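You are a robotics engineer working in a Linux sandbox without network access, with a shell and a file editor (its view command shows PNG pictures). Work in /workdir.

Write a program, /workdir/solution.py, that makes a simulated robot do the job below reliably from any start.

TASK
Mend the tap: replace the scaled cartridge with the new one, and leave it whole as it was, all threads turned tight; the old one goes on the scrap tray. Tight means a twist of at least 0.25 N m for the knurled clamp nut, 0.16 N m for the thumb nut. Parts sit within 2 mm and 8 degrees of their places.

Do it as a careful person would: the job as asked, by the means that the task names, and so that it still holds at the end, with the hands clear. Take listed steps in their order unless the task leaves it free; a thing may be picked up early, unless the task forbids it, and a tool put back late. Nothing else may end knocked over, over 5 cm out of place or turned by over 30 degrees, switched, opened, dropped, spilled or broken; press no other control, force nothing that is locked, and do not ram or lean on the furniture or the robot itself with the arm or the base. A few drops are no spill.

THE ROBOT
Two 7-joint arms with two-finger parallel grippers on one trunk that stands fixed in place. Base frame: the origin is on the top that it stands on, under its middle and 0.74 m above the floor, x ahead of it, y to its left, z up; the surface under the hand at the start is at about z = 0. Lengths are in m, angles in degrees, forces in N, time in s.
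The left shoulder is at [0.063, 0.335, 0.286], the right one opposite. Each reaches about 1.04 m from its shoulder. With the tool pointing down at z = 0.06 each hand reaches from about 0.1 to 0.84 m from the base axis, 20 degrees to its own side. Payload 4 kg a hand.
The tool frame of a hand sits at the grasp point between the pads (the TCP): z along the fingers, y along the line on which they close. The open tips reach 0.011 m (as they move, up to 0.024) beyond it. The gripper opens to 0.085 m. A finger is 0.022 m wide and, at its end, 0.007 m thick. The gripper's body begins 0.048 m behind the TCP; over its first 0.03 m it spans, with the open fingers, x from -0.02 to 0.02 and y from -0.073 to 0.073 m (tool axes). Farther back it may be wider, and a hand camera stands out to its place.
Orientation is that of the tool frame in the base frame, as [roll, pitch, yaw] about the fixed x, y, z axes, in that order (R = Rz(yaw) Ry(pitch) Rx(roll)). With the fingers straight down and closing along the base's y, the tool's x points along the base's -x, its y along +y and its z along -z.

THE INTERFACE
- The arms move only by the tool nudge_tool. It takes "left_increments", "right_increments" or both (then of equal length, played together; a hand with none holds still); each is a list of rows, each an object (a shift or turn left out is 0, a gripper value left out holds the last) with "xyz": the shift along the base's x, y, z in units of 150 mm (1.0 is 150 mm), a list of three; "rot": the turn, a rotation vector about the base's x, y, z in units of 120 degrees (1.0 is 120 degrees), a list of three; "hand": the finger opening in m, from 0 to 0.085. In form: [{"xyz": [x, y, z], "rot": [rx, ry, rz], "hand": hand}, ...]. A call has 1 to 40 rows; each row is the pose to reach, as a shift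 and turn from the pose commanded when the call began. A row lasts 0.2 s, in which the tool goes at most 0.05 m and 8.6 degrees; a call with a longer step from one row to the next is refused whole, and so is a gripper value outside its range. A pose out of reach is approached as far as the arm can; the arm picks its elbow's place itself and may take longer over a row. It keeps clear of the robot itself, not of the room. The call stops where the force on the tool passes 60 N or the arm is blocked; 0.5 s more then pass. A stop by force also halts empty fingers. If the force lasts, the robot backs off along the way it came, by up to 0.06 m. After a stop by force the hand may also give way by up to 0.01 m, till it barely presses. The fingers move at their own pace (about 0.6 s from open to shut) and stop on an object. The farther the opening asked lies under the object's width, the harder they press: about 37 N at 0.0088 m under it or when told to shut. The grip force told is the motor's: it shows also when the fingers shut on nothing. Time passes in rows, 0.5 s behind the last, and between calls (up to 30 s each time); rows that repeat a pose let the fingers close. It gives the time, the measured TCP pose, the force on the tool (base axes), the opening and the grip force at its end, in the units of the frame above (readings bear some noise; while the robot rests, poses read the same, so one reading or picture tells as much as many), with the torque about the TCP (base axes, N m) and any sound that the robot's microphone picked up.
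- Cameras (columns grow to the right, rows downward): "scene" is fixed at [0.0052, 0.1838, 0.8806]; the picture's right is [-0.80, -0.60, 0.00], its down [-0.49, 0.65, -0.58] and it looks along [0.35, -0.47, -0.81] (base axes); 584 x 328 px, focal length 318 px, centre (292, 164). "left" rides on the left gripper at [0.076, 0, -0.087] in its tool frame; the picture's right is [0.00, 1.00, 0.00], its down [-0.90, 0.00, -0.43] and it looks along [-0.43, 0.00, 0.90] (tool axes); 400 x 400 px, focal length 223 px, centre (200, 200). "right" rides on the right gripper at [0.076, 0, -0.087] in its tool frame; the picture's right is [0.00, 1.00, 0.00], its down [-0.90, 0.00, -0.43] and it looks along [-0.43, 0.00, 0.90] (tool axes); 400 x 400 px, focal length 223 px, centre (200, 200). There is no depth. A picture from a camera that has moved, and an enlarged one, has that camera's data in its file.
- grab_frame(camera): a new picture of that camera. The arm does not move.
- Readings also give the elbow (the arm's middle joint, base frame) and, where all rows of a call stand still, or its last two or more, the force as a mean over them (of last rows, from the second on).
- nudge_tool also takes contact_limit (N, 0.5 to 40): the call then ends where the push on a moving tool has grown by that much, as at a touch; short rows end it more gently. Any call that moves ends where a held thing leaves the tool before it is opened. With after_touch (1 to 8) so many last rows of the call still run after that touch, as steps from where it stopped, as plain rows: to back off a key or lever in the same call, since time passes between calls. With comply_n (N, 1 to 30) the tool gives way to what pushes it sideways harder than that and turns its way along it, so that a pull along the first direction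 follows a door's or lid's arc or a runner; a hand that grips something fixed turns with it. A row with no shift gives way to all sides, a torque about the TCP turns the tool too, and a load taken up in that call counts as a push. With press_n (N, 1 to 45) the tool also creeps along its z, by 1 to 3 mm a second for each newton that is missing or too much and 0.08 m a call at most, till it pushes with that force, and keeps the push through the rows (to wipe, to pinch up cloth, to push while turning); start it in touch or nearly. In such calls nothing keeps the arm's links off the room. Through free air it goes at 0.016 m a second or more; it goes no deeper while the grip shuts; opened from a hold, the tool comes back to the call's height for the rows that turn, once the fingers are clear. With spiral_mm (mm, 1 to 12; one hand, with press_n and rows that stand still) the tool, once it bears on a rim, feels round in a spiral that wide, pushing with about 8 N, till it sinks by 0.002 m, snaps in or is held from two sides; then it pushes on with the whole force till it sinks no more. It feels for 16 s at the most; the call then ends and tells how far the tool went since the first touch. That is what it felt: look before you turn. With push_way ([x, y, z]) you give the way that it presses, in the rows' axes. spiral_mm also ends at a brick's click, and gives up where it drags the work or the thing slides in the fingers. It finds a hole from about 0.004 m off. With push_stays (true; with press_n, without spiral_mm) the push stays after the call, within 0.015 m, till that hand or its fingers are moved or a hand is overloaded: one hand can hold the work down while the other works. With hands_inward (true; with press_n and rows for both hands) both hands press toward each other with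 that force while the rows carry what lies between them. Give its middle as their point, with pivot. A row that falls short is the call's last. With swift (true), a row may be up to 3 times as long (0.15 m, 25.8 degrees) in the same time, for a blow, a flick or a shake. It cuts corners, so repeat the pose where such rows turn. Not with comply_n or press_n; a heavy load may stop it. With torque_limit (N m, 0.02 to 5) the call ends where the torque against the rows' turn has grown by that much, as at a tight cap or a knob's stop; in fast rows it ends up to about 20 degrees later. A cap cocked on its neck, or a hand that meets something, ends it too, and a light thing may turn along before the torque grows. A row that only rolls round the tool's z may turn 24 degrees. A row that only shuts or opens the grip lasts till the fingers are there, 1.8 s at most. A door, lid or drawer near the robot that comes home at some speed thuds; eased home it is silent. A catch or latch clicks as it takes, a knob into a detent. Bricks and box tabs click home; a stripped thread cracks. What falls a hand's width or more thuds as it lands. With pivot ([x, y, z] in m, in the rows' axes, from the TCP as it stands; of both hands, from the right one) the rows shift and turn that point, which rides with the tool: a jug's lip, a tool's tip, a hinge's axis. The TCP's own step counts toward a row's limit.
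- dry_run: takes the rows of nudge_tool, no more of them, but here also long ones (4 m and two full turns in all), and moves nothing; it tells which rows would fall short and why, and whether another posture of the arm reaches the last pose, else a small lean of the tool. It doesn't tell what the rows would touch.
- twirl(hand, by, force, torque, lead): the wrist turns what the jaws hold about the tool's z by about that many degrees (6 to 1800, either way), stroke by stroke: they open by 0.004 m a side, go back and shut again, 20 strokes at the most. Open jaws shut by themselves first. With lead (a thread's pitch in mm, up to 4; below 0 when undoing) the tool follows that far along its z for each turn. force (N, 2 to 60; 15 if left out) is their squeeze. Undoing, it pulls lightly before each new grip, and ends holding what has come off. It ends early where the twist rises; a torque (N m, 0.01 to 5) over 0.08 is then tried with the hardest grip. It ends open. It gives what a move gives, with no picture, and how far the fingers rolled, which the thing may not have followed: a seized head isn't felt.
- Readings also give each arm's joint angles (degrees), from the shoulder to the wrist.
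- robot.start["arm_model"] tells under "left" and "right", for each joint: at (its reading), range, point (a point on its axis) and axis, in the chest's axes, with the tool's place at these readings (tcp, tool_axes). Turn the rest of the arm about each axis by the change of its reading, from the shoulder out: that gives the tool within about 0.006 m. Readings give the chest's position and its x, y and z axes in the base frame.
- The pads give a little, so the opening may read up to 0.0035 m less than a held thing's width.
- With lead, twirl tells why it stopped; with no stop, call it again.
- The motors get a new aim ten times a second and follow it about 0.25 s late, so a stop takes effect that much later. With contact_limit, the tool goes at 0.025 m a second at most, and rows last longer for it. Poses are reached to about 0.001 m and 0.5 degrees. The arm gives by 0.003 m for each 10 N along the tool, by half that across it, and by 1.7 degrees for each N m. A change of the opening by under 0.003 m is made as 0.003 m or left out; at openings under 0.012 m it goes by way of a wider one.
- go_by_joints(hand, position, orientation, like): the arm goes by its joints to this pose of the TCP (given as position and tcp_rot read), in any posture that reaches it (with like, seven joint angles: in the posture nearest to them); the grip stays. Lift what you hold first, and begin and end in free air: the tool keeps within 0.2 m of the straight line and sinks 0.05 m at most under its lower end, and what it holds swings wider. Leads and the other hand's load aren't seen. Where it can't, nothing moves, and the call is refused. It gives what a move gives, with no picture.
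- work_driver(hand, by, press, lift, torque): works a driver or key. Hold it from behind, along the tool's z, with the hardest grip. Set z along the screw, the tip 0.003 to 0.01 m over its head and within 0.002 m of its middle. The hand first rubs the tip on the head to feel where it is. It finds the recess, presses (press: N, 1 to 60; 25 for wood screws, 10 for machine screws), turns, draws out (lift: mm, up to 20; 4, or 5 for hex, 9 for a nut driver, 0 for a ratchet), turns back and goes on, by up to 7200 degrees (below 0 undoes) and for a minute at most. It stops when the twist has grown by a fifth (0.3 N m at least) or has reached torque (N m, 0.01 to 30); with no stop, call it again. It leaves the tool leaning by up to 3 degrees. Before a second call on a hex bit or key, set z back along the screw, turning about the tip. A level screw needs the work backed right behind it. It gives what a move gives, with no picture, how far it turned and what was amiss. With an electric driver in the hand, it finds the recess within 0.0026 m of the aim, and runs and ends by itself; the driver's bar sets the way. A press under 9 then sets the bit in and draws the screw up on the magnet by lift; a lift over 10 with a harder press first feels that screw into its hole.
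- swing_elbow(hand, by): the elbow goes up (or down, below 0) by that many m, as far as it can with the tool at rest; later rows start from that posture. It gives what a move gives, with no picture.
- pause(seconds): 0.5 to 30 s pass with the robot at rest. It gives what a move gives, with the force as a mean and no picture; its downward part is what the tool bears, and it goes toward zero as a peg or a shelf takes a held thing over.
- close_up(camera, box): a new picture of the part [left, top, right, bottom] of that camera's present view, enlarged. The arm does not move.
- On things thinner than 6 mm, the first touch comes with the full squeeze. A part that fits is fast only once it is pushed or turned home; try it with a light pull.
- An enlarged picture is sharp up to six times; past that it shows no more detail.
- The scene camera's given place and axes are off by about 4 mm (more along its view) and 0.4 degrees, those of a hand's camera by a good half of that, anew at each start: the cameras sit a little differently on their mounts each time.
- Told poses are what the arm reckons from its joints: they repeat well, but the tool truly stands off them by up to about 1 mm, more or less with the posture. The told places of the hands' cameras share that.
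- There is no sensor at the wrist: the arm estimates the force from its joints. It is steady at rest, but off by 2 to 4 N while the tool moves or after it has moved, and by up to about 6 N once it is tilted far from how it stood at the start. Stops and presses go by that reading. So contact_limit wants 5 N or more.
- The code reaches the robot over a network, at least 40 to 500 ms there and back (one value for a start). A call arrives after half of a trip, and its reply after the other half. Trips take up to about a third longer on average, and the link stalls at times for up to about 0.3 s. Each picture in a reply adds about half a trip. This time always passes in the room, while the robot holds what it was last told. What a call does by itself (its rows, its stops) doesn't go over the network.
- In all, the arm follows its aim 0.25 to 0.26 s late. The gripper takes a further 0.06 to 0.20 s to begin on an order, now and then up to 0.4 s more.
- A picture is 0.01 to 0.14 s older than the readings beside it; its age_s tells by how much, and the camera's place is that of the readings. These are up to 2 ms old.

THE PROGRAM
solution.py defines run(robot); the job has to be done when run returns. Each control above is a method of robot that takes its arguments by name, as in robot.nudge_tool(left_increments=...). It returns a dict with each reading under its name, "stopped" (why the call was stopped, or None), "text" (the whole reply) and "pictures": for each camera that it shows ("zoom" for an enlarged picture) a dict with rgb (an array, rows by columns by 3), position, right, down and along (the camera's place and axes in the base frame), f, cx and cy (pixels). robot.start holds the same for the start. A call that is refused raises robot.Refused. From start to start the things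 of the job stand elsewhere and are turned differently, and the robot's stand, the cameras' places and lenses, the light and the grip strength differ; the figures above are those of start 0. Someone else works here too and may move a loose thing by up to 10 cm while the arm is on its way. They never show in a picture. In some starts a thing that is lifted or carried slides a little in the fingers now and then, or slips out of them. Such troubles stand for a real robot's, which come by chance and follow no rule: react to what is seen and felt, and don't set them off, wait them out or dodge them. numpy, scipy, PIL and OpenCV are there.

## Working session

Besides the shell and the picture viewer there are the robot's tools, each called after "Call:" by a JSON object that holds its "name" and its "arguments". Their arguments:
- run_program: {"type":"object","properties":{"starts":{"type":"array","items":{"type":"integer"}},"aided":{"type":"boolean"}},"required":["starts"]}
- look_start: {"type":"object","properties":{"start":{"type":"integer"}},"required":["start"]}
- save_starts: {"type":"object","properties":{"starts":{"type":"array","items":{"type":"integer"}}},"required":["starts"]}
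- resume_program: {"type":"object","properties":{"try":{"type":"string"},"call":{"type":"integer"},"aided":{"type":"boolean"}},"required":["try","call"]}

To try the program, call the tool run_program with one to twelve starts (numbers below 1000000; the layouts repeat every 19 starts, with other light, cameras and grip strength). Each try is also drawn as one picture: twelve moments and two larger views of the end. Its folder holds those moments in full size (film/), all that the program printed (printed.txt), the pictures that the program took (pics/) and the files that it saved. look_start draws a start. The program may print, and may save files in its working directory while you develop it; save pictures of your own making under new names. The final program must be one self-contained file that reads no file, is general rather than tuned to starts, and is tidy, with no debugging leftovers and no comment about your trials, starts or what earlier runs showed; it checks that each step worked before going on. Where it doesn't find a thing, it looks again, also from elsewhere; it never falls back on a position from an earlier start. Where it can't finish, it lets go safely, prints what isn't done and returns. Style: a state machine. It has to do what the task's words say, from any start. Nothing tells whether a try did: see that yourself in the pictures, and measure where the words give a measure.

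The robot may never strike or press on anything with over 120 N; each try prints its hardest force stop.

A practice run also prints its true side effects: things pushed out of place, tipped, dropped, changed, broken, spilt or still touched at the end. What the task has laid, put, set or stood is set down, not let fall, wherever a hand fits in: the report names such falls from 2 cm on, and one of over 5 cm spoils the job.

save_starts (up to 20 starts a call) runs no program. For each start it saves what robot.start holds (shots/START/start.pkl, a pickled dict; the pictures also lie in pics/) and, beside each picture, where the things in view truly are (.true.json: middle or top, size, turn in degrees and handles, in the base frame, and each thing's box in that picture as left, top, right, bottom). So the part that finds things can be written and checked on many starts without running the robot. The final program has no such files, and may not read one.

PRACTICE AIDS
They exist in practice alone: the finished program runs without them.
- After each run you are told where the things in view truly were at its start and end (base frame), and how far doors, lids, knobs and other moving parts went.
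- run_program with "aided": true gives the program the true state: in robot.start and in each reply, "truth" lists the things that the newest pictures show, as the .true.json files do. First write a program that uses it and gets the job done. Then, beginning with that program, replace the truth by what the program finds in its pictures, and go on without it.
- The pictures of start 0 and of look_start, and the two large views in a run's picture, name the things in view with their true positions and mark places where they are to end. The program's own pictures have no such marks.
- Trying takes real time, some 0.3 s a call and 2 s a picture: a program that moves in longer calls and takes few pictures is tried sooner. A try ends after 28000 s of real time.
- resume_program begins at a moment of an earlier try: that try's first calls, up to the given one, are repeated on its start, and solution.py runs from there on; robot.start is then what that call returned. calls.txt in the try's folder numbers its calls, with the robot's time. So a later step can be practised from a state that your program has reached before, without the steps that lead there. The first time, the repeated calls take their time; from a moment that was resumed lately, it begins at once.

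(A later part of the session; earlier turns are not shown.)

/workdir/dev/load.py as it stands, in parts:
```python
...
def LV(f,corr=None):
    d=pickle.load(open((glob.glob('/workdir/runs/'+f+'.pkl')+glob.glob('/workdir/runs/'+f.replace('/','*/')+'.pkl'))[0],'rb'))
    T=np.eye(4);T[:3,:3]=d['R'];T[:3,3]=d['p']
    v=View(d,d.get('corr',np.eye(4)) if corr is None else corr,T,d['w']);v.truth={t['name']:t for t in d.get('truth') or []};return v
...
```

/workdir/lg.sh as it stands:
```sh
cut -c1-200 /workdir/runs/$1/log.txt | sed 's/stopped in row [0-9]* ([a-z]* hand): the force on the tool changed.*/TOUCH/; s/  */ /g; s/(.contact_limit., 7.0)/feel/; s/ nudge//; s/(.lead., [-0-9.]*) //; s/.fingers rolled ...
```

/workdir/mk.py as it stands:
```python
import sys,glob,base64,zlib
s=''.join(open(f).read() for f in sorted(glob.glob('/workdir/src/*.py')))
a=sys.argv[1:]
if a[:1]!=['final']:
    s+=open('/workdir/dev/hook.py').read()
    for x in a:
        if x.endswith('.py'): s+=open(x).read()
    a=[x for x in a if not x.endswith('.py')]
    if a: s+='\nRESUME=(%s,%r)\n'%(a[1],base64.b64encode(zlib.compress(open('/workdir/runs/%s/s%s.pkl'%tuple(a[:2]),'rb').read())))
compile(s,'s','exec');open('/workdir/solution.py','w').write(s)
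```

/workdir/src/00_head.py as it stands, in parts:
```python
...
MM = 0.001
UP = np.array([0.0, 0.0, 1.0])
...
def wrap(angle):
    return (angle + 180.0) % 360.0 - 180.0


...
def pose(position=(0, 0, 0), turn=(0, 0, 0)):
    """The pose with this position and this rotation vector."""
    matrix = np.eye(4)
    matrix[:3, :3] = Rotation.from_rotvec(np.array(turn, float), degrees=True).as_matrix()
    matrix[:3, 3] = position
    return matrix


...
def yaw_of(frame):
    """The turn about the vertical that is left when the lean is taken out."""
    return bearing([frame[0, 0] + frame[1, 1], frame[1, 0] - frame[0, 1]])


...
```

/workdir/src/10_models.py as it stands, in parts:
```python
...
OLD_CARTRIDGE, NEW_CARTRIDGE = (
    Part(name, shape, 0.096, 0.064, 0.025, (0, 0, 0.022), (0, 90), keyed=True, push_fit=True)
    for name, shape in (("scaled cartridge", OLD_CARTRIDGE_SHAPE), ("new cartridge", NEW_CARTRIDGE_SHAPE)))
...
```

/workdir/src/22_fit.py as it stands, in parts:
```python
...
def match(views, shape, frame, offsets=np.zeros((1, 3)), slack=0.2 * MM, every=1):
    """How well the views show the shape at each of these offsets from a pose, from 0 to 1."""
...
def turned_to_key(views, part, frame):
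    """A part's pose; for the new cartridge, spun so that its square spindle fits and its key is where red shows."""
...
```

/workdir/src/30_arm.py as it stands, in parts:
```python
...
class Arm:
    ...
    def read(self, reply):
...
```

```bash
cd /workdir && cat dev/hook.py && cat src/10_models.py | sed -n 1,236p
```

```text
# ======== development hooks
import pickle, sys, time, os, traceback
np.set_printoptions(precision=2, suppress=True, linewidth=200)
_L = open('log.txt', 'w'); _N = [0, 0]; _J = []
def _log(*a): print(*a, file=_L, flush=True)
def _d(T): return '%s y%.1f l%.1f' % ((T[:3, 3] / MM).round(1), yaw_of(T), lean_of(T))
def _g(T): return '%s pitch %.1f spin %.1f' % ((T[:3, 3] / MM).round(2), bearing([-T[2, 2], T[0, 2]]), yaw_of(FLIP @ T))
class _Robot:
    def __init__(s, r): s.r = r; s.start = r.start; s.Refused = r.Refused; s.t = 0; s.truth = {}
    def __getattr__(s, n):
        def f(**k):
            try: r = getattr(s.r, n)(**k)
            except s.Refused as e: _log('   REFUSED', n, e); raise
            assert _N[0] < 1500, 'cap'
            _N[0] += 1; s.t = r.get('t', s.t)
            for t in r.get('truth') or []: s.truth[t['name']] = t
            h = k.get('hand') or ('left' if 'left_increments' in k else 'right')
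            opt = {a: b for a, b in k.items() if 'increments' not in a and a not in ('hand', 'push_way')}
            if n == 'nudge_tool' and 'short' in r['text']:
                i = r['text'].index('short'); _log('  #%d SHORT' % _N[0], np.array(r[h + '_position']) * 1000, r[h + '_joint angles'], r['text'][max(0, i - 60):i + 160].replace('\n', ' '))
            if n == 'dry_run':
                if 'fall short' in r['text']: _log('   dry', r['text'][:130])
            elif n not in ('grab_frame', 'close_up') and (opt or r['stopped'] or r.get('heard') or len(k.get(h + '_increments', [])) == 1 and k[h + '_increments'][0].get('hand') == 0) and (r.get('heard') or 'unscrew' not in [x.name for x in traceback.extract_stack()] or 'torque_limit' in k):
                ex = {a: b for a, b in r.items() if not a.startswith(('left', 'right', 'chest', 'stopped')) and a not in ('t', 'text', 'stopped', 'pictures', 'truth')}
                _log('  #%d %s %s' % (_N[0], h[0], n[:5]), *opt.items(), np.array(r[h + '_position']) * 1000, 'F', np.array(r[h + '_contact_force']), 'M%.2f' % r[h + '_moment'][2], 'w%.1f' % (r[h + '_opening'] * 1000), r[h + '_elbow'] if 'push_stays' in k or n == 'swing_elbow' else '', (r['stopped'] or '')[:70], str(ex)[:200] if ex else '')
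            return r
        return f
_look = Arm.look
def _l(s, *a, **k):
    v = _look(s, *a, **k); _N[1] += 1; v.n = _N[1]
    pickle.dump(dict(rgb=v.rgb.astype(np.uint8), position=v.told[:3, 3], right=v.told[:3, 0], down=v.told[:3, 1], along=v.told[:3, 2], f=v.focal, cx=v.centre[0] + .5, cy=v.centre[1] + .5, p=v.tool[:3, 3], R=v.tool[:3, :3], w=v.opening, corr=s.correction, truth=list(s.robot.truth.values())), open('p%d.pkl' % _N[1], 'wb'))
    return v
Arm.look = _l
def _wrap(name, show):
    f = globals()[name]
    def g(*a, **k):
        t = time.process_time(); r = f(*a, **k)
        if name in ('fit', 'hunt') and r:
            s, T = r if name == 'fit' else r[0]
            for v in a[0]:
                if s > getattr(v, 'best', -1): v.best = s; np.save('o%d.npy' % v.n, np.r_[[[s, s]], v.project(seen_outline(v, a[1], T)[0])])
        _log('   ', sys._getframe(1).f_code.co_name, name, show(a, r), '%.1fs' % (time.process_time() - t)); return r
    globals()[name] = g
_wrap('fit', lambda a, r: 'p%s %.2f %s' % ([v.n for v in a[0]], r[0], _d(r[1])))
_wrap('hunt', lambda a, r: 'p%s %.2f %s' % ([v.n for v in a[0]], r[0][0], _d(r[0][1])) if r else '-')
_wrap('camera_correction', lambda a, r: 'n%d %s %s dots %s mis %.2f' % (len(a[0]), r[0][:3, 3] / MM, turn_of(r[0]), r[1].mean(0) / MM, r[2] / MM))
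_cg = Fitter.check_grip
def _c(s):
    g = s.grip; r = _cg(s); _log('    grip', _g(g), '->', _g(s.grip), r); return r
Fitter.check_grip = _c
_ti = Trouble.__init__
def _t(s, *a):
    Exception.__init__(s, a[0][:90]); j = _J[0]; _log('!! TROUBLE', *a); print('#%d' % _N[0], end=' ')
Trouble.__init__ = _t
_PARTS = {p.name: p for p in COVERS + [OLD_CARTRIDGE, NEW_CARTRIDGE]}
_SH = {k: v for k, v in list(globals().items()) if k.endswith('_SHAPE')}
class _P(pickle.Pickler):
    def persistent_id(s, o):
        if isinstance(o, Part): return o.name
        if isinstance(o, Shape): return next(k for k, v in _SH.items() if v is o)
        if isinstance(o, _Robot): return 'robot'
        if isinstance(o, Arm): return 'arm:' + o.name
        if isinstance(o, Bench): return 'bench'
def _state(name):
    f = getattr(Repair, name)
    def g(s):
        _J[1:] = [name]
        _log('== #%d t%.0f' % (_N[0], s.arm.robot.t), name, s.part.name if s.part else '')
        _P(open('s%d.pkl' % _N[0], 'wb')).dump((name, {k: v for k, v in s.__dict__.items() if not callable(v) and k != 'troubles'}, s.bench.__dict__, [s.arm.__dict__, s.helper.__dict__]))
        return f(s)
    g.__name__ = name; setattr(Repair, name, g)
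for _n in 'find_tap calibrate chart search take_off put_down fetch set_on fasten inspect pull_out tip_lever_over turn_lever_over recover give_up'.split():
    if hasattr(Repair, _n): _state(_n)
RESUME = None
def run(robot):
    r = _Robot(robot)
    if RESUME:
        import io, base64, zlib
        j = Repair.__new__(Repair); objs = {'robot': r, 'bench': Bench(), 'arm:left': Arm.__new__(Arm), 'arm:right': Arm.__new__(Arm), **_PARTS, **_SH, 'RESTING_ARM_SHAPE': ARM_BASE_SHAPE}
        u = pickle.Unpickler(io.BytesIO(zlib.decompress(base64.b64decode(RESUME[1])))); u.persistent_load = objs.get
        name, jd, bd, ad = u.load(); _N[0] = RESUME[0]
        for d in ad: d.setdefault('joints', EASY_POSTURE)
        for d in ad: objs['arm:' + d['name']].__dict__.update(d)
        A = Arm; globals()['Arm'] = lambda robot, n: objs['arm:' + n]; j.__init__(r); globals()['Arm'] = A
        j.__dict__.update(jd); fx = j.bench.fixtures; j.bench.__dict__.update(bd); j.bench.fixtures.update(fx); j.bench.fixtures.pop('other arm', None); j.failures.clear(); j.visits.clear()
        j.find_tap = getattr(j, name)
    else:
        j = Repair(r)
    _J[:] = [j]
    if 'setup' in globals(): setup(j)
    try: j.run()
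    except Exception: print(traceback.format_exc()[-700:]); _log(traceback.format_exc())
    _log('END cpu %.0f' % time.process_time())
# ---------------------------------------------------------------- the things

# Hue, its tolerance and the least saturation of the colours that are looked for.
HUES = {"red": (0, 12, 0.4), "pale red": (8, 18, 0.3), "blue": (212, 22, 0.3), "pale blue": (205, 28, 0.2),
        "brass": (45, 12, 0.45), "wood": (34, 13, 0.2)}


def no_points():
    return np.zeros((0, 3))


@dataclass
class Shape:
    """What a camera can see of a thing: sharp edges, silhouettes and colours."""

    points: np.ndarray = field(default_factory=no_points)
    tangents: np.ndarray = field(default_factory=no_points)
    silhouettes: list = field(default_factory=list)  # each gives points and tangents for an eye
    solids: list = field(default_factory=list)  # each tells which points lie inside
    paints: list = field(default_factory=list)  # colour name, points

    def __add__(self, other):
        return Shape(np.vstack([self.points, other.points]), np.vstack([self.tangents, other.tangents]),
                     self.silhouettes + other.silhouettes, self.solids + other.solids, self.paints + other.paints)

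    def moved(self, frame):
        back = inverse(frame)

        def carried(points, tangents):
            return apply(frame, points), tangents @ frame[:3, :3].T

        return Shape(*carried(self.points, self.tangents),
                     [lambda eye, rim=rim: carried(*rim(apply(back, eye))) for rim in self.silhouettes],
                     [lambda points, test=test: test(apply(back, points)) for test in self.solids],
                     [(name, apply(frame, points)) for name, points in self.paints])

    def contains(self, points):
        return np.any([test(points) for test in self.solids], axis=0)

    def without(self, other):
        keep = ~other.contains(self.points)
        return Shape(self.points[keep], self.tangents[keep], self.silhouettes,
                     [lambda points: self.contains(points) & ~other.contains(points)], self.paints)

    def unhidden(self, points, eye):
        steps = np.r_[0.6:44:1.3, 44:150:5] * MM
        return ~self.contains(points[:, None] + steps[:, None] * unit(eye - points)[:, None]).any(1)

    def outline(self, eye, every=1):
        """Points and tangents of the edges and silhouettes that show from a place."""
        pieces = [(self.points, self.tangents)] + [rim(eye) for rim in self.silhouettes]
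        points, tangents = (np.vstack(arrays)[::every] for arrays in zip(*pieces))
        seen = self.unhidden(points, eye)
        return points[seen], tangents[seen]


def spokes(angles):
    return np.column_stack([np.cos(angles), np.sin(angles), np.zeros(len(angles))])


# The makers of shapes take millimetres.

def ring(radius, height):
    outward = spokes(np.linspace(0, 2 * np.pi, int(5 * radius) + 6, endpoint=False))
    return Shape((outward * radius + UP * height) * MM, np.cross(UP, outward))


def rings(*sizes):
    return sum((ring(*size) for size in sizes), Shape())


def lines(*corners, pitch=1.2):
    shape = Shape()
    for start, end in zip(np.array(corners[:-1], float), np.array(corners[1:], float)):
        count = max(int(norm(end - start) / pitch), 2)
        points = start + (end - start) * (np.arange(count)[:, None] + 0.5) / count
        shape += Shape(points * MM, np.tile(unit(end - start), (count, 1)))
    return shape


def oblong(x0, x1, half_width, z, pitch=1.2):
    corners = [(x, side * half_width, z) for x, side in ((x0, -1), (x1, -1), (x1, 1), (x0, 1))]
    return lines(*corners, corners[0], pitch=pitch)


def block(x0, x1, half_width, z0, z1):
    low, high = np.array([x0, -half_width, z0]) + 0.15, np.array([x1, half_width, z1]) - 0.15
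    return Shape(solids=[lambda points: np.all((points > low * MM) & (points < high * MM), axis=-1)])


def turned(*profile, bore=((-1, 0),)):
    """A solid of revolution from its (radius, height) corners, of which the first two make its steep wall."""
    (radii, heights), (bore_radii, bore_heights) = np.array(profile, float).T, np.array(bore, float).T
    levels = np.arange(heights[0] + 0.6, heights[1], 1.2)[:, None, None]

    def inside(points):
        radius, height = np.hypot(points[..., 0], points[..., 1]) / MM, points[..., 2] / MM
        return ((height > heights[0] + 0.15) & (height < heights[-1] - 0.15)
                & (radius < np.interp(height, heights, radii) - 0.2)
                & (radius > np.interp(height, bore_heights, bore_radii) + 0.2))

    def flanks(eye):
        spread = np.arccos(min(radii[0] * MM / max(norm(eye[:2]), 1e-6), 1))
        sides = spokes(np.arctan2(eye[1], eye[0]) + [-spread, spread])
        points = (sides * np.interp(levels, heights, radii) + levels * UP).reshape(-1, 3)
        return points * MM, np.tile(UP, (len(points), 1))

    return Shape(silhouettes=[flanks], solids=[inside])


def shoulder(radius, height, rounding):
    """The silhouette of a rounded top edge whose centre of curvature runs on a ring."""
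    core = rings((radius, height), (radius, height))
    outward = np.cross(core.tangents, UP)
    sides = np.repeat([1, -1], len(outward) // 2)

    def horizon(eye):
        away, below = ((core.points - eye) * outward).sum(1), height * MM - eye[2]
        slope = np.arctan2(below, away) + sides * np.arccos(np.maximum(-rounding * MM / np.hypot(away, below), -1))
        normals = outward * np.cos(slope)[:, None] + UP * np.sin(slope)[:, None]
        keep = slope % (2 * np.pi) < np.pi / 2
        return (core.points + rounding * MM * normals)[keep], core.tangents[keep]

    return Shape(silhouettes=[horizon])


def painted(colour, shape):
    return Shape(paints=[(colour, shape.points[::3])])


def tray(colour, length, width, height, inset, floor=4):
    """A tray whose rim shows its clearest edge so far inside its outline."""
    x, y = length / 2, width / 2
    return (block(-x, x, y, -1, height).without(block(7 - x, x - 7, y - 7, floor, 99))
            + oblong(inset - x, x - inset, y - inset, height, 2)
            + painted(colour, oblong(20 - x, x - 20, y - 20, floor, 3)))


DOT_RADIUS, DOT_SPACING = 2.5 * MM, 8.06 * MM
DOTS = np.array([[0.0278, -DOT_SPACING / 2, 0.0143], [0.0278, DOT_SPACING / 2, 0.0143]])  # red, blue
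BOARD_TOP, TRAY_FLOOR = 0.030, 0.004

# Each part's origin is the middle of its underside; x points along the key, the handle or the spout.
THUMB_NUT_SHAPE = (turned((12.1, 0), (12.25, 10.5), (10.4, 14.1)) + rings((12.1, 0), (10.4, 14.1), (2.7, 0))
                   + shoulder(12.15, 10.5, 0.1) + painted("black", rings((12.4, 5), (12, 12), (1.5, -0.1))))
HANDLE = (block(17, 92, 8.5, -8, 0) + lines((92.5, -7, -1), (92.5, 7, -1)) + lines((91, -2, -8), (91, 2, -8))
          + sum((lines((19, y, z), (91, y, z)) for y, z in product((-9, 9), (-1.5, -6.5))), Shape())
          ).moved(pose((0, 0, 0.0114), (0, -6, 0)))
LEVER_SHAPE = (turned((19.4, 0), (19.4, 12.1), (18, 14)).without(block(-5.1, 5.1, 5.1, -1, 15)) + HANDLE
               + rings((19.4, 0), (19.4, 12.1), (18, 14))
               + oblong(-4.8, 4.8, 4.8, 14, 0.6) + oblong(-4.8, 4.8, 4.8, 0, 0.6)
               + sum(((ring(2.5, 0.1) + painted(colour, ring(1, 0.1))).moved(pose(place, (0, -6, 0)))
                      for colour, place in zip(("pale red", "pale blue"), DOTS)), Shape()))
DOME_SHAPE = (turned((23.5, 0), (23.5, 26.8), (22.2, 31.5), (18.7, 35), (15, 35.5), bore=((20.5, 32), (9.7, 32.4)))
              + rings((23.5, 0), (20.5, 0), (9.7, 35.5), (9.7, 32.4)) + shoulder(14, 26.8, 9.5))
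CLAMP_NUT_SHAPE = (turned((20.2, 0), (20.2, 22.5), (18.7, 25), bore=((16.5, 21.9), (9.4, 22)))
                   + rings((20.2, 0), (16.5, 0), (18.7, 25), (9.4, 25), (9.4, 22)) + shoulder(20.1, 22.5, 0.1)
                   + painted("brass", rings((14, 25.1), (20.3, 16), (18.3, -0.1))))
SPINDLE = (turned((9, 34), (9, 42)) + turned((2.5, 55.4), (2.5, 63), (1.5, 64)) + rings((9, 34), (9, 42), (1.5, 64))
           + block(-4.4, 4.4, 4.4, 42, 55.4) + oblong(-4.4, 4.4, 4.4, 55.4, 0.6) + oblong(-4.4, 4.4, 4.4, 42, 0.6)
           + sum((lines((x, y, 42), (x, y, 55.4)) for x, y in product((-4.4, 4.4), repeat=2)), Shape())
           + painted("brass", oblong(-4.6, 4.6, 4.6, 49, 0.4)))
KEY = (block(12, 15.7, 2.7, 2, 19.3) + oblong(12.3, 15.7, 2.7, 19.3, 0.5)
       + sum((lines((15.7, y, 6), (15.7, y, 19.3), pitch=0.6) for y in (-2.7, 2.7)), Shape()))
KEY_FACE = lines((15.8, 0, 6), (15.8, 0, 19.4), (13, 0, 19.4), pitch=0.4)
OLD_CARTRIDGE_SHAPE = turned((12.5, 0), (12.5, 34)) + rings((12.5, 1), (12.5, 34)) + SPINDLE + KEY
NEW_CARTRIDGE_SHAPE = (OLD_CARTRIDGE_SHAPE + rings((12.5, 4), (12.5, 7))
                       + painted("blue", rings((12.6, 14), (10.7, 34.1)))
                       + painted("red", KEY_FACE))
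BODY_SHAPE = ((turned((23.4, 90), (23.4, 102), bore=((12.9, 0),))
               + turned((16.3, 102), (16.3, 114.5), (15.7, 116), bore=((12.8, 114.8), (13.6, 116)))
               + rings((23.4, 102), (15.7, 116), (13.6, 116), (12.8, 114.8))).without(block(10, 18, 3.7, 95, 120))
              + sum((lines((16, y, 102), (16, y, 115), (13, y, 116)) for y in (-3.45, 3.45)), Shape()))
BOARD_SHAPE = (block(-75, 105, 67.5, 0, 30) + oblong(-73.7, 103, 65.7, 29.7, 2.5)
               + painted("wood", oblong(-65, 95, 56, 30.5, 4))
               + block(-24, 24, 24, 29, 91) + block(0, 118, 15, 50, 92))
WHOLE_TAP_SHAPE = BOARD_SHAPE + (HANDLE + rings((18, 14), (11, 27))).moved(pose(UP * 0.138))
SCRAP_TRAY_SHAPE, SPARES_TRAY_SHAPE = tray("red", 130, 100, 28, 3), tray("blue", 160, 110, 11, 0)
LEAFLET_SHAPE = (block(-305, 0, 210, -120, 0) + oblong(-303, -3, 210, 0, 4)
                 + oblong(-102, -33, 44, 0, 2).moved(pose((0, 0.159, 0)))).moved(pose(turn=(0, 62, 0)))


@dataclass(eq=False)
class Part:
    """A part of the tap and how it is handled."""

    name: str
    shape: Shape
    seat: float  # height of its underside when it is home
    height: float
    width: float  # between the fingers
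    grip: tuple  # the lowest place on it that the finger tips may reach
    leans: tuple = (0, 90, 180)  # the turns about its y at which it rests on a flat top, the upright one first
    ride: float = 0.0  # how far above its seat it rests until it is screwed or pressed home
    keyed: bool = False
    push_fit: bool = False
    pitch: float = 0.0  # of its thread, in mm
    torque: float = 0.0  # to tighten it, in N m
    spare: float = 0.016  # how much wider than the part the fingers open

    @property
    def opening(self):
        return self.width + self.spare

    def middle(self, place):
        return apply(place, (self.grip[0], 0, self.height / 2))

    def levels(self, place):
        return apply(place, self.shape.points)[:, 2]

    def laid(self, frame, spot):
        """The part turned like this frame, resting with its middle over a spot."""
        return shifted(frame, spot - np.r_[self.middle(frame)[:2], self.levels(frame).min()])

    def lies(self, spot, step, leans=None):
        """Every way in which it can rest over a spot, flat or else at these leans, in steps of so much yaw."""
        frames = [pose(turn=(0, lean, 0)) for lean in leans or self.leans]
        if self is LEVER:
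            frames += [pose(turn=(0, 6.5, 0)) @ pose(turn=(roll, 0, 0)) for roll in (-90, 90)]
        return [self.laid(each, spot) for frame in frames
                for each in yawed(frame, range(0, 360, step) if self.keyed or 0 < round(lean_of(frame)) < 180 else [0])]


THUMB_NUT = Part("thumb nut", THUMB_NUT_SHAPE, 0.152, 0.014, 0.024, (0, 0, 0.0025), ride=0.003, pitch=0.8, torque=0.26)
LEVER = Part("lever", LEVER_SHAPE, 0.138, 0.014, 0.018, (0.033, 0, 0.0035), (10, 183.5), keyed=True)
DOME = Part("dome cover", DOME_SHAPE, 0.102, 0.0355, 0.0476, (0, 0, 0.011), ride=0.002, push_fit=True)
CLAMP_NUT = Part("clamp nut", CLAMP_NUT_SHAPE, 0.108, 0.025, 0.040, (0, 0, 0.004), ride=0.005, pitch=1.5, torque=0.38)
OLD_CARTRIDGE, NEW_CARTRIDGE = (
    Part(name, shape, 0.096, 0.064, 0.025, (0, 0, 0.022), (0, 90), keyed=True, push_fit=True)
    for name, shape in (("scaled cartridge", OLD_CARTRIDGE_SHAPE), ("new cartridge", NEW_CARTRIDGE_SHAPE)))
COVERS = [CLAMP_NUT, DOME, LEVER, THUMB_NUT]
MENDED = [NEW_CARTRIDGE] + COVERS
HANDLE_END, HUB_WIDTH = np.array([0.075, 0, 0.0153]), 0.0388
SPINDLE_TOP, COLLAR_TOP = 0.160, 0.116
```

```bash
cd /workdir && sh lg.sh 046_start62 | grep -n -i "new cart\|examine\|check_place" | head -60; ls runs | tail -30
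```

```text
1:PLAN [('set_on', 'new cartridge'), ('set_on', 'thumb nut'), ('put_down', 'scaled cartridge')]
10:== #46 t68 search new cartridge
36: check_place fit p[21] 0.52 [365.4 130.5 0. ] y-19.7 l0.1 0.1s
49: check_place fit p[25] 0.54 [354. 14. 3.2] y114.4 l9.6 0.2s
94: check_place fit p[35] 0.62 [355.5 224.8 0. ] y-13.2 l0.1 0.2s
128: check_place fit p[46] 0.49 [ 269.3 -142.5 42. ] y-62.6 l90.3 0.2s
141: check_place fit p[50] 0.48 [ 276.8 -239.9 3. ] y-58.8 l0.1 0.2s
145:== #331 t650 fetch new cartridge
146: check_place fit p[54] 0.66 [219.3 71.1 3.6] y179.0 l0.0 0.2s
149:== #345 t671 set_on new cartridge
156:DROP new cartridge 0 0.201 [219.5 -29.8 200.8] y-57.1 l0.1
158:== #354 t678 recover new cartridge
159:== #356 t682 search new cartridge
174:== #375 t719 fetch new cartridge
175:== #375 t719 pull_out new cartridge
179:== #387 t755 search new cartridge
187:== #396 t768 fetch new cartridge
189: check_place fit p[68] 0.55 [362.8 397.7 12.1] y-144.9 l90.2 0.2s
192:== #407 t792 set_on new cartridge
193:== #407 t792 put_down new cartridge
199: check_place fit p[70] 0.51 [460.2 104.8 -1. ] y-113.8 l0.2 0.2s
200:== #418 t807 fetch new cartridge
201: check_place fit p[71] 0.55 [459.9 105.3 -1. ] y-104.9 l0.2 0.2s
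204:== #432 t827 set_on new cartridge
213:== #446 t859 recover new cartridge
214:== #447 t862 put_down new cartridge
220: check_place fit p[76] 0.55 [546.3 125.2 -1. ] y-90.8 l0.1 0.2s
221:== #458 t880 fetch new cartridge
222: check_place fit p[77] 0.56 [546.4 125.6 -1. ] y-95.3 l0.1 0.2s
225:== #470 t897 set_on new cartridge
234:== #485 t933 recover new cartridge
235:== #486 t936 set_on new cartridge
244:== #500 t964 recover new cartridge
245:== #501 t967 put_down new cartridge
251: check_place fit p[85] 0.58 [544.5 123.9 -0.9] y-93.5 l0.3 0.2s
252:== #512 t986 fetch new cartridge
253: check_place fit p[86] 0.57 [544.3 123.6 -0.9] y-93.1 l0.3 0.2s
256:== #524 t998 set_on new cartridge
265:== #539 t1033 recover new cartridge
266:== #540 t1036 give_up new cartridge
038_start38
039_start42
040_start39
041_start39
042_start207
042_start208
042_start209
042_start210
042_start211
042_start212
042_start213
042_start214
042_start215
042_start216
042_start217
042_start218
043_start38
043_start42
044_start42
045_start42
046_start57
046_start58
046_start59
046_start60
046_start62
046_start63
046_start67
046_start69
046_start71
046_start73
```

```bash
cd /workdir && cat > dev/tk.py <<'EOF'
exec(open('/workdir/dev/load.py').read())
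import re,os,time
from multiprocessing import Pool
def job(run):
    out=[];part=None
    if not os.path.exists('/workdir/runs/%s/log.txt'%run): return out
    for l in open('/workdir/runs/%s/log.txt'%run):
        if l.startswith('=='): part=l
        m=re.match(r'\s*check_place fit p\[(\d+)\] ([\d.]+) \[(.*?)\] y([-\d.]+) l([\d.]+)',l)
        if m and 'new cart' in part and float(m[2])>0.24:
            v=LV('%s/p%s'%(run,m[1]));p=np.array(m[3].split(),float)*MM;yaw=float(m[4]);lean=float(m[5])
            tr=[t for n,t in v.truth.items() if 'new' in n]
            if lean<20:
                T=pose(p,UP*yaw)
                t0=time.time();K=turned_to_key([v],NEW_CARTRIDGE,T)
                out.append('%s p%s fit %.1f key %.1f d %.1f truth %s  %.1fs'%(run,m[1],yaw,yaw_of(K),wrap(yaw_of(K)-yaw),tr[0].get('turn') if tr else None,time.time()-t0))
            else: out.append('%s p%s lying'%(run,m[1]))
    return out
runs=sorted(os.path.basename(r) for g in sys.argv[1:] for r in glob.glob('/workdir/runs/'+g))
with Pool(4) as P:
    for o in P.map(job,runs):
        for l in o: print(l)
EOF
nproc; python dev/tk.py '046_*' '042_*' '033_*'
```

```text
2
033_start100 p51 fit 179.3 key 179.4 d 0.1 truth None  0.5s
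033_start101 p54 fit 172.9 key 173.3 d 0.4 truth None  0.4s
033_start102 p51 fit 171.7 key 171.8 d 0.1 truth None  0.3s
033_start103 p51 fit 177.2 key 177.1 d -0.1 truth None  0.4s
033_start104 p54 fit -177.5 key -177.2 d 0.3 truth None  0.4s
033_start105 p54 fit -178.7 key -178.7 d -0.0 truth None  0.6s
033_start106 p61 fit 179.5 key 179.5 d 0.0 truth None  0.5s
033_start107 p51 fit -173.6 key -173.6 d 0.0 truth None  0.6s
033_start108 p55 fit -175.1 key -175.0 d 0.1 truth None  0.4s
033_start109 p51 fit 179.5 key 179.1 d -0.4 truth None  0.5s
033_start110 p52 fit 177.7 key 171.0 d -6.7 truth None  0.6s
033_start111 p50 fit 172.2 key 173.0 d 0.8 truth None  0.5s
042_start207 p40 fit -171.8 key -171.7 d 0.1 truth None  0.5s
042_start208 p41 fit 170.0 key 170.1 d 0.1 truth None  0.5s
042_start209 p41 fit -178.7 key -178.5 d 0.2 truth None  0.5s
042_start210 p39 fit 177.4 key 177.5 d 0.1 truth None  0.5s
042_start211 p41 fit 132.4 key 132.4 d 0.0 truth None  0.5s
042_start212 p39 fit -177.7 key -177.5 d 0.2 truth None  0.5s
042_start213 p40 fit 179.3 key -177.8 d 2.9 truth None  0.5s
042_start214 p40 fit 179.1 key 179.3 d 0.2 truth None  0.5s
042_start215 p39 fit 172.6 key 172.7 d 0.1 truth None  0.5s
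042_start216 p39 fit 171.8 key 171.7 d -0.1 truth None  0.5s
042_start217 p39 fit 176.4 key 176.5 d 0.1 truth None  0.5s
042_start218 p40 fit -176.4 key -177.4 d -1.0 truth None  0.5s
046_start57 p67 fit 179.9 key -177.9 d 2.2 truth None  0.5s
046_start57 p71 fit 173.4 key 168.4 d -5.0 truth None  0.5s
046_start58 p41 fit 177.5 key 177.5 d 0.0 truth None  0.5s
046_start58 p45 fit 175.4 key 175.0 d -0.4 truth None  0.5s
046_start60 p55 fit -177.4 key -177.2 d 0.2 truth None  0.5s
046_start62 p54 fit 179.0 key 179.1 d 0.1 truth None  0.5s
046_start62 p68 lying
046_start62 p70 fit -113.8 key -101.4 d 12.4 truth None  0.5s
046_start62 p71 fit -104.9 key -21.5 d 83.4 truth None  0.3s
046_start62 p76 fit -90.8 key -9.9 d 80.9 truth None  0.4s
046_start62 p77 fit -95.3 key -5.1 d 90.2 truth None  0.3s
046_start62 p85 fit -93.5 key -7.3 d 86.2 truth None  0.2s
046_start62 p86 fit -93.1 key -7.3 d 85.8 truth None  0.2s
046_start63 p42 fit 172.7 key 172.6 d -0.1 truth None  0.2s
046_start63 p52 lying
046_start63 p56 lying
046_start63 p63 lying
046_start63 p65 lying
046_start63 p66 lying
046_start63 p68 lying
046_start63 p69 lying
046_start63 p71 lying
046_start63 p72 lying
046_start63 p74 lying
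046_start63 p75 lying
046_start63 p77 lying
046_start63 p78 lying
046_start63 p80 lying
046_start63 p81 lying
046_start63 p83 lying
046_start63 p84 lying
046_start63 p86 lying
046_start63 p87 lying
046_start63 p89 lying
046_start63 p90 lying
046_start63 p92 lying
046_start63 p93 lying
046_start63 p95 lying
046_start63 p96 lying
046_start63 p98 lying
046_start67 p42 fit -179.5 key -179.4 d 0.1 truth None  0.5s
046_start67 p46 fit -157.0 key -157.0 d -0.0 truth None  0.5s
046_start69 p68 fit -174.0 key -173.9 d 0.1 truth None  0.5s
046_start69 p79 fit -163.4 key -161.2 d 2.2 truth None  0.5s
046_start71 p40 fit 180.0 key -179.9 d 0.1 truth None  0.3s
046_start71 p47 lying
046_start71 p50 fit 98.0 key 91.2 d -6.8 truth None  0.2s
046_start71 p54 fit 96.0 key 95.7 d -0.3 truth None  0.2s
046_start73 p38 fit 172.8 key 172.8 d 0.0 truth None  0.5s
046_start73 p56 lying
046_start73 p58 lying
046_start73 p59 lying
046_start73 p61 fit 16.3 key 16.2 d -0.1 truth None  0.5s
046_start73 p62 fit 14.6 key 14.9 d 0.3 truth None  0.5s
046_start73 p67 fit 6.7 key 6.0 d -0.7 truth None  0.3s
046_start73 p68 fit 5.9 key 5.5 d -0.4 truth None  0.3s
```

```bash
cd /workdir && python - <<'EOF'
exec(open('/workdir/dev/load.py').read())
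for f in ['046_start57/p67','046_start57/p71','046_start62/p70','046_start62/p71','046_start62/p77','046_start71/p50','046_start69/p79']:
    v=LV(f); print(f,[t for n,t in v.truth.items() if 'new' in n])
for s in (15,4,12):
    for f in glob.glob('/workdir/shots/%d/pics/*scene.true.json'%s):
        print(s,[t for t in json.load(open(f)) if 'new' in str(t.get('name'))] if isinstance(json.load(open(f)),list) else str(json.load(open(f)))[:300])
EOF
sh lg.sh 033_start110 | grep -A12 "fetch new"
```

```text
046_start57/p67 [{'name': 'new cartridge', 'centre': [0.266, 0.008, 0.036], 'size': [0.025, 0.028, 0.064], 'yaw': -88.0, 'tilt': 0, 'foot_top_z': [0.004, 0.068]}]
046_start57/p71 [{'name': 'new cartridge', 'centre': [0.266, 0.008, 0.036], 'size': [0.025, 0.028, 0.064], 'yaw': -88.0, 'tilt': 0, 'foot_top_z': [0.004, 0.068]}]
046_start62/p70 [{'name': 'new cartridge', 'centre': [0.218, 0.07, 0.036], 'size': [0.025, 0.028, 0.064], 'yaw': -90.0, 'tilt': 0, 'foot_top_z': [0.004, 0.068]}]
046_start62/p71 [{'name': 'new cartridge', 'centre': [0.218, 0.07, 0.036], 'size': [0.025, 0.028, 0.064], 'yaw': -90.0, 'tilt': 0, 'foot_top_z': [0.004, 0.068]}]
046_start62/p77 [{'name': 'new cartridge', 'centre': [0.218, 0.07, 0.036], 'size': [0.025, 0.028, 0.064], 'yaw': -90.0, 'tilt': 0, 'foot_top_z': [0.004, 0.068]}]
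046_start71/p50 [{'name': 'new cartridge', 'centre': [0.368, 0.26, 0.032], 'size': [0.025, 0.028, 0.064], 'yaw': -175.0, 'tilt': 0, 'foot_top_z': [0.0, 0.064]}]
046_start69/p79 [{'name': 'new cartridge', 'centre': [0.186, -0.073, 0.062], 'size': [0.025, 0.028, 0.064], 'yaw': -72.0, 'tilt': 0, 'foot_top_z': [0.03, 0.094]}]
15 {'time_s': 0.0, 'things': [{'name': 'new cartridge', 'centre': [0.236, 0.069, 0.036], 'size': [0.025, 0.028, 0.064], 'yaw': -98.0, 'tilt': 0, 'foot_top_z': [0.004, 0.068], 'box': [229, 263, 239, 277]}, {'name': 'tap lever', 'centre': [0.22, -0.09, 0.149], 'size': [0.036, 0.111, 0.021], 'yaw': -90.0,
4 {'time_s': 0.0, 'things': [{'name': 'new cartridge', 'centre': [0.237, 0.369, 0.036], 'size': [0.025, 0.028, 0.064], 'yaw': -90.0, 'tilt': 0, 'foot_top_z': [0.004, 0.068], 'box': [264, 167, 273, 185]}, {'name': 'tap lever', 'centre': [0.22, 0.21, 0.149], 'size': [0.036, 0.111, 0.021], 'yaw': -90.0, 
12 {'time_s': 0.0, 'things': [{'name': 'new cartridge', 'centre': [0.188, 0.022, 0.036], 'size': [0.025, 0.028, 0.064], 'yaw': -83.0, 'tilt': 0, 'foot_top_z': [0.004, 0.068], 'box': [254, 250, 265, 263]}, {'name': 'tap lever', 'centre': [0.17, -0.14, 0.149], 'size': [0.036, 0.111, 0.021], 'yaw': -90.0,
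== #306 t568 fetch new cartridge
 check_place fit p[52] 0.57 [237.2 68.1 3.1] y177.7 l0.0 0.3s
 #318 l feel [236.9 68. 48.7] F [-0.9 -0.6 1.2] M0.10 w41.2 
 #319 l [236.4 67.4 48.6] F [0.3 0.1 1.4] M0.01 w24.8 
== #320 t584 set_on new cartridge
 check_tap hunt p[53] 0.67 [258.3 -90.6 -0.4] y179.7 l0.0 0.1s
 check_tap fit p[54] 0.69 [258.1 -91. -0.4] y179.7 l0.0 0.1s
 check_grip fit p[55] 0.53 [217.3 -35.1 154.5] y177.5 l0.2 0.2s
 check_grip fit p[55] 0.54 [217.4 -35.2 154.8] y177.4 l0.2 0.3s
 grip [-0.34 0. 45.47] pitch 0.2 spin -125.5 -> [ 0.23 -0.59 45.55] pitch 0.2 spin -127.9 None
 #333 l feel [257.5 -90.8 140.8] F [-1.9 0.7 6. ] M0.23 w24.8 
 #334 l ('press_n', 15) [257.4 -90.9 140.7] F [-3. 3. 13.4] M0.23 w24.8 
== #336 t602 fasten new cartridge
```

```bash
cd /workdir && python mk.py 046_start62 418
```

```text
(no output)
```

Call:
{"name": "resume_program", "arguments": {"try": "046_start62", "call": 418}}

```text
start 62: the program ran to its end; ended at 1501 s after 316 calls; force stops 0; side effects: none; picture: runs/047_start62/film.png
truly, at the start (base frame, m): new cartridge middle [0.218, 0.07, 0.036], turned -90.0 degrees; tap lever middle [0.221, -0.09, 0.149], turned -90.0 degrees; dome cover middle [0.258, -0.09, 0.12], turned -90.0 degrees; thumb nut middle [0.258, -0.09, 0.159], turned -90.0 degrees; scrap tray middle [0.257, -0.253, 0.014], turned -152.0 degrees; mixer tap leaflet middle [0.505, -0.158, 0.133], turned -91.0 degrees; spare mixer tap middle [0.241, -0.09, 0.058], turned -90.0 degrees; folded blue t-shirt middle [0.544, 0.294, 0.03], turned 91.0 degrees; blue spares tray middle [0.22, 0.09, 0.006], turned -90.0 degrees; yellow whale t-shirt middle [0.554, -0.497, 0.033], its own corners (two of the hem, then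 the upper outer ends) [[0.643, -0.462, 0.013], [0.56, -0.457, 0.002], [0.477, -0.429, 0.004], [0.59, -0.589, 0.001]], the middle of its top edge [0.473, -0.535, 0.006], 21% lying open
truly, at the end (base frame, m): tap lever middle [0.222, -0.087, 0.149], turned -92.0 degrees; dome cover middle [0.26, -0.088, 0.12], turned -35.0 degrees; thumb nut middle [0.26, -0.088, 0.159], turned 49.0 degrees; scaled cartridge middle [0.278, -0.242, 0.036], turned 31.0 degrees; scrap tray middle [0.257, -0.253, 0.014], turned -152.0 degrees
#571 put_down (dome cover): it touched down too early
#576 put_down (dome cover): the left arm finds no way
#578 chart: it slipped out of the fingers
The tap is mended.
```

```bash
cd /workdir && sh lg.sh 047_start62 | sed -n 1,130p
```

```text
== #418 t0 fetch new cartridge
 check_place fit p[1] 0.56 [459.7 105.7 -1. ] y-113.4 l0.2 0.2s
 turned_to_key fit p[1] 0.56 [459.7 105.7 -1. ] y-114.2 l0.2 0.2s
 #436 l feel [460.6 108.1 46.6] F [-0.1 0.4 3.1] M0.10 w41.3 
 #437 l [460.7 108.1 46.9] F [-0.2 0.4 3.4] M0.11 w24.7 
== #438 t836 set_on new cartridge
 check_tap hunt p[2] 0.55 [259. -85.2 -0.1] y-178.2 l0.0 0.1s
 check_tap fit p[3] 0.66 [258.9 -86.9 -0.1] y-178.2 l0.0 0.1s
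 check_grip fit p[4] 0.54 [253.5 -32.3 164.1] y-177.9 l0.1 0.2s
 check_grip fit p[4] 0.53 [253.6 -32.5 164.8] y-178.7 l0.5 0.2s
 grip [ 5.82 0. 47.57] pitch -10.0 spin -94.3 -> [ 5.71 0.04 47.49] pitch -10.0 spin -93.1 None
 #451 l feel [258.7 -89.4 155.4] F [-1.4 0. -1. ] M0.03 w24.7 TOUCH
 #452 l ('press_n', 12) ('spiral_mm', 3) [258.5 -89.6 142.6] F [-1.3 -0.4 2.9] M0.01 w24.7 stopped in row 5 (left hand): it sank and bears again, or is held from {'the left tool went since th
 #453 l ('press_n', 15) [258.6 -89.6 142.6] F [-2.3 3. 14.8] M0.00 w24.7 
== #455 t861 fasten new cartridge
 measure fit p[5, 6] 0.60 [258.8 -87. 95.5] y-177.6 l0.3 0.7s
== #461 t870 fetch clamp nut
 check_place fit p[7] 0.61 [355.4 225.1 0. ] y-13.2 l0.1 0.1s
 #473 l feel [355.5 225.3 26.7] F [-1.1 0.3 2.9] M0.12 w56.4 
 #474 l [355.7 225.2 26.5] F [-0.7 -0.4 1.8] M0.05 w39.6 
== #475 t886 set_on clamp nut
 check_tap hunt p[8] 0.64 [258.7 -85. -0.1] y-178.6 l0.0 0.1s
 check_tap fit p[9] 0.60 [259. -86.6 -0.1] y-178.6 l0.0 0.3s
 check_grip fit p[10] 0.65 [196.7 -57.3 209. ] y-18.2 l0.4 0.1s
 check_grip fit p[10] 0.71 [196.7 -57.3 209.2] y-18.2 l0.8 0.1s
 grip [-0.2 0. 26.46] pitch -0.1 spin 7.3 -> [ 0.3 -0.51 26.59] pitch 0.4 spin 7.3 None
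 #488 l feel [258.7 -87.1 140.7] F [-0.5 -0.5 4.6] M0.13 w39.1 TOUCH
== #490 t909 fasten clamp nut
 #495 l feel [259.1 -86.1 139.4] F [-1.1 -0.5 4.7] M0.11 w56.4 
 #496 l twirl ('by', 540) ('force', 30) ('torque', 0.38) [258.4 -86.9 138.9] F [-0.3 0.1 0. ] M0.09 w60.5 {540.0, 'strokes': 4}
 #500 l twirl ('by', 540) ('force', 30) ('torque', 0.38) [258.7 -87.2 138.4] F [ 0.6 -0.9 1.6] M0.08 w60.0 {540.0, 'strokes': 4}
 #504 l twirl ('by', 540) ('force', 30) ('torque', 0.38) [260.6 -87.2 138.5] F [-1.7 -0.1 1.6] M0.16 w59.5 the twist at the wrist rose to the torque asked for {1.0, 
 #506 l [259.4 -87.3 138.7] F [ 1.6 -2.1 1.3] M0.11 w40.3 
 #507 l ('torque_limit', 0.38) [258.8 -87.2 138.7] F [-0.6 -2.3 2.1] M0.39 w40.1 
 #509 l twirl ('by', 540) ('force', 30) ('torque', 0.38) [260.5 -87.3 138.7] F [-1.1 1.4 0.6] M-0.01 w58.8 the twist at the wrist rose to the torque asked for {1.0,
 #513 l [259.2 -87.2 138.3] F [-0.5 -4.1 1. ] M0.09 w40.3 
 #514 l ('torque_limit', 0.38) [259.3 -87.2 138.3] F [-0.7 -0.6 2.8] M0.19 w40.3 stopped in row 4 (left hand): the torque grew by the amount asked; the 
 measure fit p[11, 12] 0.61 [259.1 -87.2 107.1] y-178.6 l0.1 0.6s
== #522 t1060 fetch dome cover
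 check_place fit p[13] 0.67 [454. 191.4 35.2] y0.0 l180.0 0.1s
 #530 l feel [451.1 185.6 27.6] F [-1.1 -0.3 2.5] M-0.02 w63.1 
 #531 l [451.1 185. 28. ] F [-0.2 -0.2 1.5] M0.02 w47.5 
== #532 t1074 set_on dome cover
== #532 t1074 put_down dome cover
 check_grip fit p[14] 0.66 [453.6 191.3 74.4] y-58.8 l179.8 0.1s
 check_grip fit p[14] 0.68 [453.5 191.1 74.4] y-0.9 l179.8 0.1s
 grip [-9.66 0. -2.84] pitch 150.3 spin -118.4 -> [-8.74 0.12 -2.42] pitch 150.4 spin -118.4 None
 dry left hand would fall short: row 11, 12, 13, 14, 15, 16, 17, 18, 19 (row 11: joint 4 at its end (1 is at the shoulder); short by 0.
 #539 l feel [324.9 335.1 38.2] F [-0.6 -0.8 1.4] M-0.04 w47.5 
 #540 l feel [325.3 335. 30.9] F [-1.8 -1.1 3.2] M-0.20 w47.5 TOUCH
 #545 l go_by ('position', [0.7336512572954621, 0.23001242551192286, 0.6293962838393214]) ('orientation', [-105.0, -2.5444437451708134e-14, -98.86123788179296]) ('like', [65.5, 6.3, 7.3, 112.1, -131.
 #546 l go_by ('position', [0.7336512572954621, 0.23001242551192286, 0.6293962838393214]) ('orientation', [-105.0, -2.5444437451708134e-14, -98.86123788179296]) ('like', [0, 15, 0, 80, 0, 85, 0]) [73
 #547 l go_by ('position', [0.43826443603769294, 0.27606405146495694, 0.4]) ('orientation', [180.0, 0.0, -8.861237881792974]) ('like', [0, 15, 0, 80, 0, 85, 0]) [438.3 276. 400. ] F [-0.4 0.6 1.4]
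 check_place fit p[15] 0.60 [320.6 330.1 23.5] y-56.8 l90.1 0.1s
== #550 t1119 fetch dome cover
 dry left hand would fall short: row 2, 3, 4, 5, 6, 7, 8, 9, 10, 11, 12, 13, 14 (row 2: the arm would meet the robot's body; short by 0
 dry left hand would fall short: row 5, 6, 7, 8, 9, 10, 11, 12, 13, 14, 15 (row 5: joint 4 at its end (1 is at the shoulder); short by 
 check_place fit p[16] 0.42 [320. 329.2 23.5] y-56.7 l90.1 0.1s
 #563 l feel [332.5 354.2 33.5] F [-0.8 0.7 3.1] M0.37 w64.3 
 #564 l [332.6 354.7 33.4] F [0.1 0.6 1.9] M0.18 w47.5 
== #565 t1143 set_on dome cover
== #565 t1143 put_down dome cover
 check_grip fit p[17] 0.45 [319.6 329.5 63.5] y-56.8 l90.0 0.1s
 check_grip fit p[17] 0.40 [319.4 328.5 61.2] y-56.8 l90.4 0.1s
 grip [13.18 0. 27.12] pitch -45.2 spin 61.4 -> [13.45 0.2 27.33] pitch -45.2 spin 61.4 None
 #571 l feel [456.6 112.4 50.9] F [-0.3 1. 2.2] M0.18 w46.3 TOUCH
!! TROUBLE it touched down too early
== #571 t1156 recover dome cover
== #572 t1159 put_down dome cover
 check_grip fit p[18] 0.04 [458.4 106.1 69.4] y171.3 l5.3 0.1s
 check_grip fit p[18] 0.43 [460.4 103. 48.9] y171.3 l1.1 0.1s
 grip [13.45 0.2 27.33] pitch -45.2 spin 61.4 -> [24.97 0.1 46.26] pitch -41.0 spin 61.4 None
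 dry left hand would fall short: row 9, 10, 11, 12 (row 9: joint 6 at its end (1 is at the shoulder); short by 0.003 m and 9.0 degrees;
 dry left hand would fall short: row 8, 9, 10, 11, 12, 13, 14 (row 8: joint 6 at its end (1 is at the shoulder); short by 0.002 m and 4
!! TROUBLE the left arm finds no way
== #576 t1159 recover dome cover
== #576 t1159 chart 
 #578 l [450.3 122.1 131. ] F [-1.1 -0.8 1.3] M0.20 w13.2 stopped in row 4 (left hand): the held thing left the tool; the comman 
!! TROUBLE it slipped out of the fingers
== #578 t1163 recover 
== #579 t1164 chart 
 find_tray hunt p[19, 20, 21] 0.64 [224.3 91. 0. ] y91.6 l0.0 1.8s
 find_tray hunt p[19, 20, 21] 0.54 [ 256.5 -251.6 0. ] y27.8 l0.0 1.3s
== #588 t1175 search dome cover
 look_round hunt p[22] 0.46 [476.6 126.6 0. ] y5.2 l0.0 0.6s
 fit_fallen hunt p[23, 24] 0.47 [477. 126.3 0. ] y2.1 l0.0 0.4s
 fit_fallen fit p[23, 24] 0.52 [476.8 125.9 -1. ] y2.1 l0.0 0.1s
 fit_leaning fit p[23, 24] 0.54 [476.6 126. -1.1] y2.1 l0.7 0.1s
 fit_leaning fit p[23, 24] 0.55 [476.6 126. -1.1] y-160.0 l0.7 0.1s
 fit_leaning fit p[23, 24] 0.55 [476.6 126. -1.1] y20.0 l0.7 0.1s
 fit_leaning fit p[23, 24] 0.55 [476.6 126. -1.1] y-180.0 l0.7 0.1s
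== #597 t1193 fetch dome cover
 check_place fit p[25] 0.55 [477. 126.1 -1. ] y10.1 l0.0 0.1s
 #608 l feel [476.8 125.8 31.8] F [-1.4 0.3 2.6] M0.00 w64.1 
 #609 l [476.8 125.9 32. ] F [-1.3 0.1 3. ] M0.04 w46.8 
== #610 t1212 set_on dome cover
 check_tap hunt p[26] 0.63 [258.6 -85.6 -0.1] y-178.8 l0.0 0.1s
 check_tap fit p[27] 0.65 [259.1 -87.3 -0.1] y-178.8 l0.0 0.5s
 check_grip fit p[28] 0.29 [190.8 -69.5 204.1] y-78.8 l0.1 0.1s
 check_grip fit p[28] 0.52 [192.9 -70. 209.4] y-78.8 l1.1 0.1s
 grip [ 0.31 0. 33.03] pitch -0.1 spin -63.5 -> [ 0.75 0.38 26.41] pitch 0.9 spin -63.5 None
 #623 l feel [258.4 -86.9 151.2] F [-0.7 1. 2. ] M-0.04 w46.3 
 #624 l feel [258.4 -86.7 129.5] F [-1. 1. 3.9] M0.03 w46.3 TOUCH
 #625 l ('press_n', 15) [258.4 -87.5 129.1] F [-1.6 3. 14.3] M0.03 w46.3 
== #627 t1240 fasten dome cover
 #632 l feel [259.7 -87.2 161.9] F [-0.8 0.3 3.8] M0.05 w21.1 TOUCH
 #633 l ('press_n', 45) [259.2 -87.1 160.3] F [-6.8 13.5 43.8] M0.14 w20.4 {'heard': 'snap'}
 measure fit p[29, 30] 0.47 [259.2 -87.4 101.3] y-178.8 l0.4 0.6s
== #642 t1264 fetch lever
 check_place fit p[31] 0.58 [354. 14.3 3.2] y114.4 l9.6 0.2s
 #654 l feel [339.9 45.9 25.7] F [-1.9 0.6 2.9] M0.10 w34.1 
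 #655 l [340. 46.1 26. ] F [-2.2 1.1 3.4] M0.14 w19.2 
== #656 t1280 set_on lever
 check_tap hunt p[32] 0.52 [258.9 -85.9 -0.1] y-179.3 l0.0 0.1s
 check_tap fit p[33] 0.27 [258.8 -87.4 -0.1] y-179.3 l0.0 0.6s
 check_grip fit p[34] 0.62 [236.4 -89.3 217.7] y-179.6 l0.1 0.1s
 check_grip fit p[34] 0.64 [236. -89.3 217.1] y-179.6 l0.5 0.2s
 grip [34.69 0. 22.83] pitch -9.5 spin 180.0 -> [35. 0.18 23.94] pitch -8.9 spin 179.5 None
 #669 l feel [228.1 -88.4 165.9] F [-1. -0.6 3.5] M0.09 w19.2 TOUCH
== #671 t1298 fasten lever
 measure fit p[35, 36] 0.56 [259.3 -87.6 137.6] y179.4 l2.8 1.2s
== #677 t1306 fetch thumb nut
 check_place fit p[37] 0.54 [365.1 130.8 0. ] y-19.7 l0.1 0.1s
 #687 l feel [365.2 130.7 27. ] F [-0.4 -0.6 3.2] M0.05 w40.8 
 #688 l [365.4 130.6 27.3] F [-0.4 -0.6 3.7] M0.04 w24.7 
== #689 t1320 set_on thumb nut
 check_tap hunt p[38] 0.67 [258.9 -85.8 -0.1] y-179.0 l0.0 0.1s
 check_tap fit p[39] 0.49 [258.9 -87.5 -0.1] y-179.0 l0.0 0.6s
 check_grip fit p[40] 0.54 [201.4 -50.3 208.1] y-19.6 l0.1 0.1s
 check_grip fit p[40] 0.53 [201.1 -50.1 207.8] y-19.6 l0.5 0.1s
```

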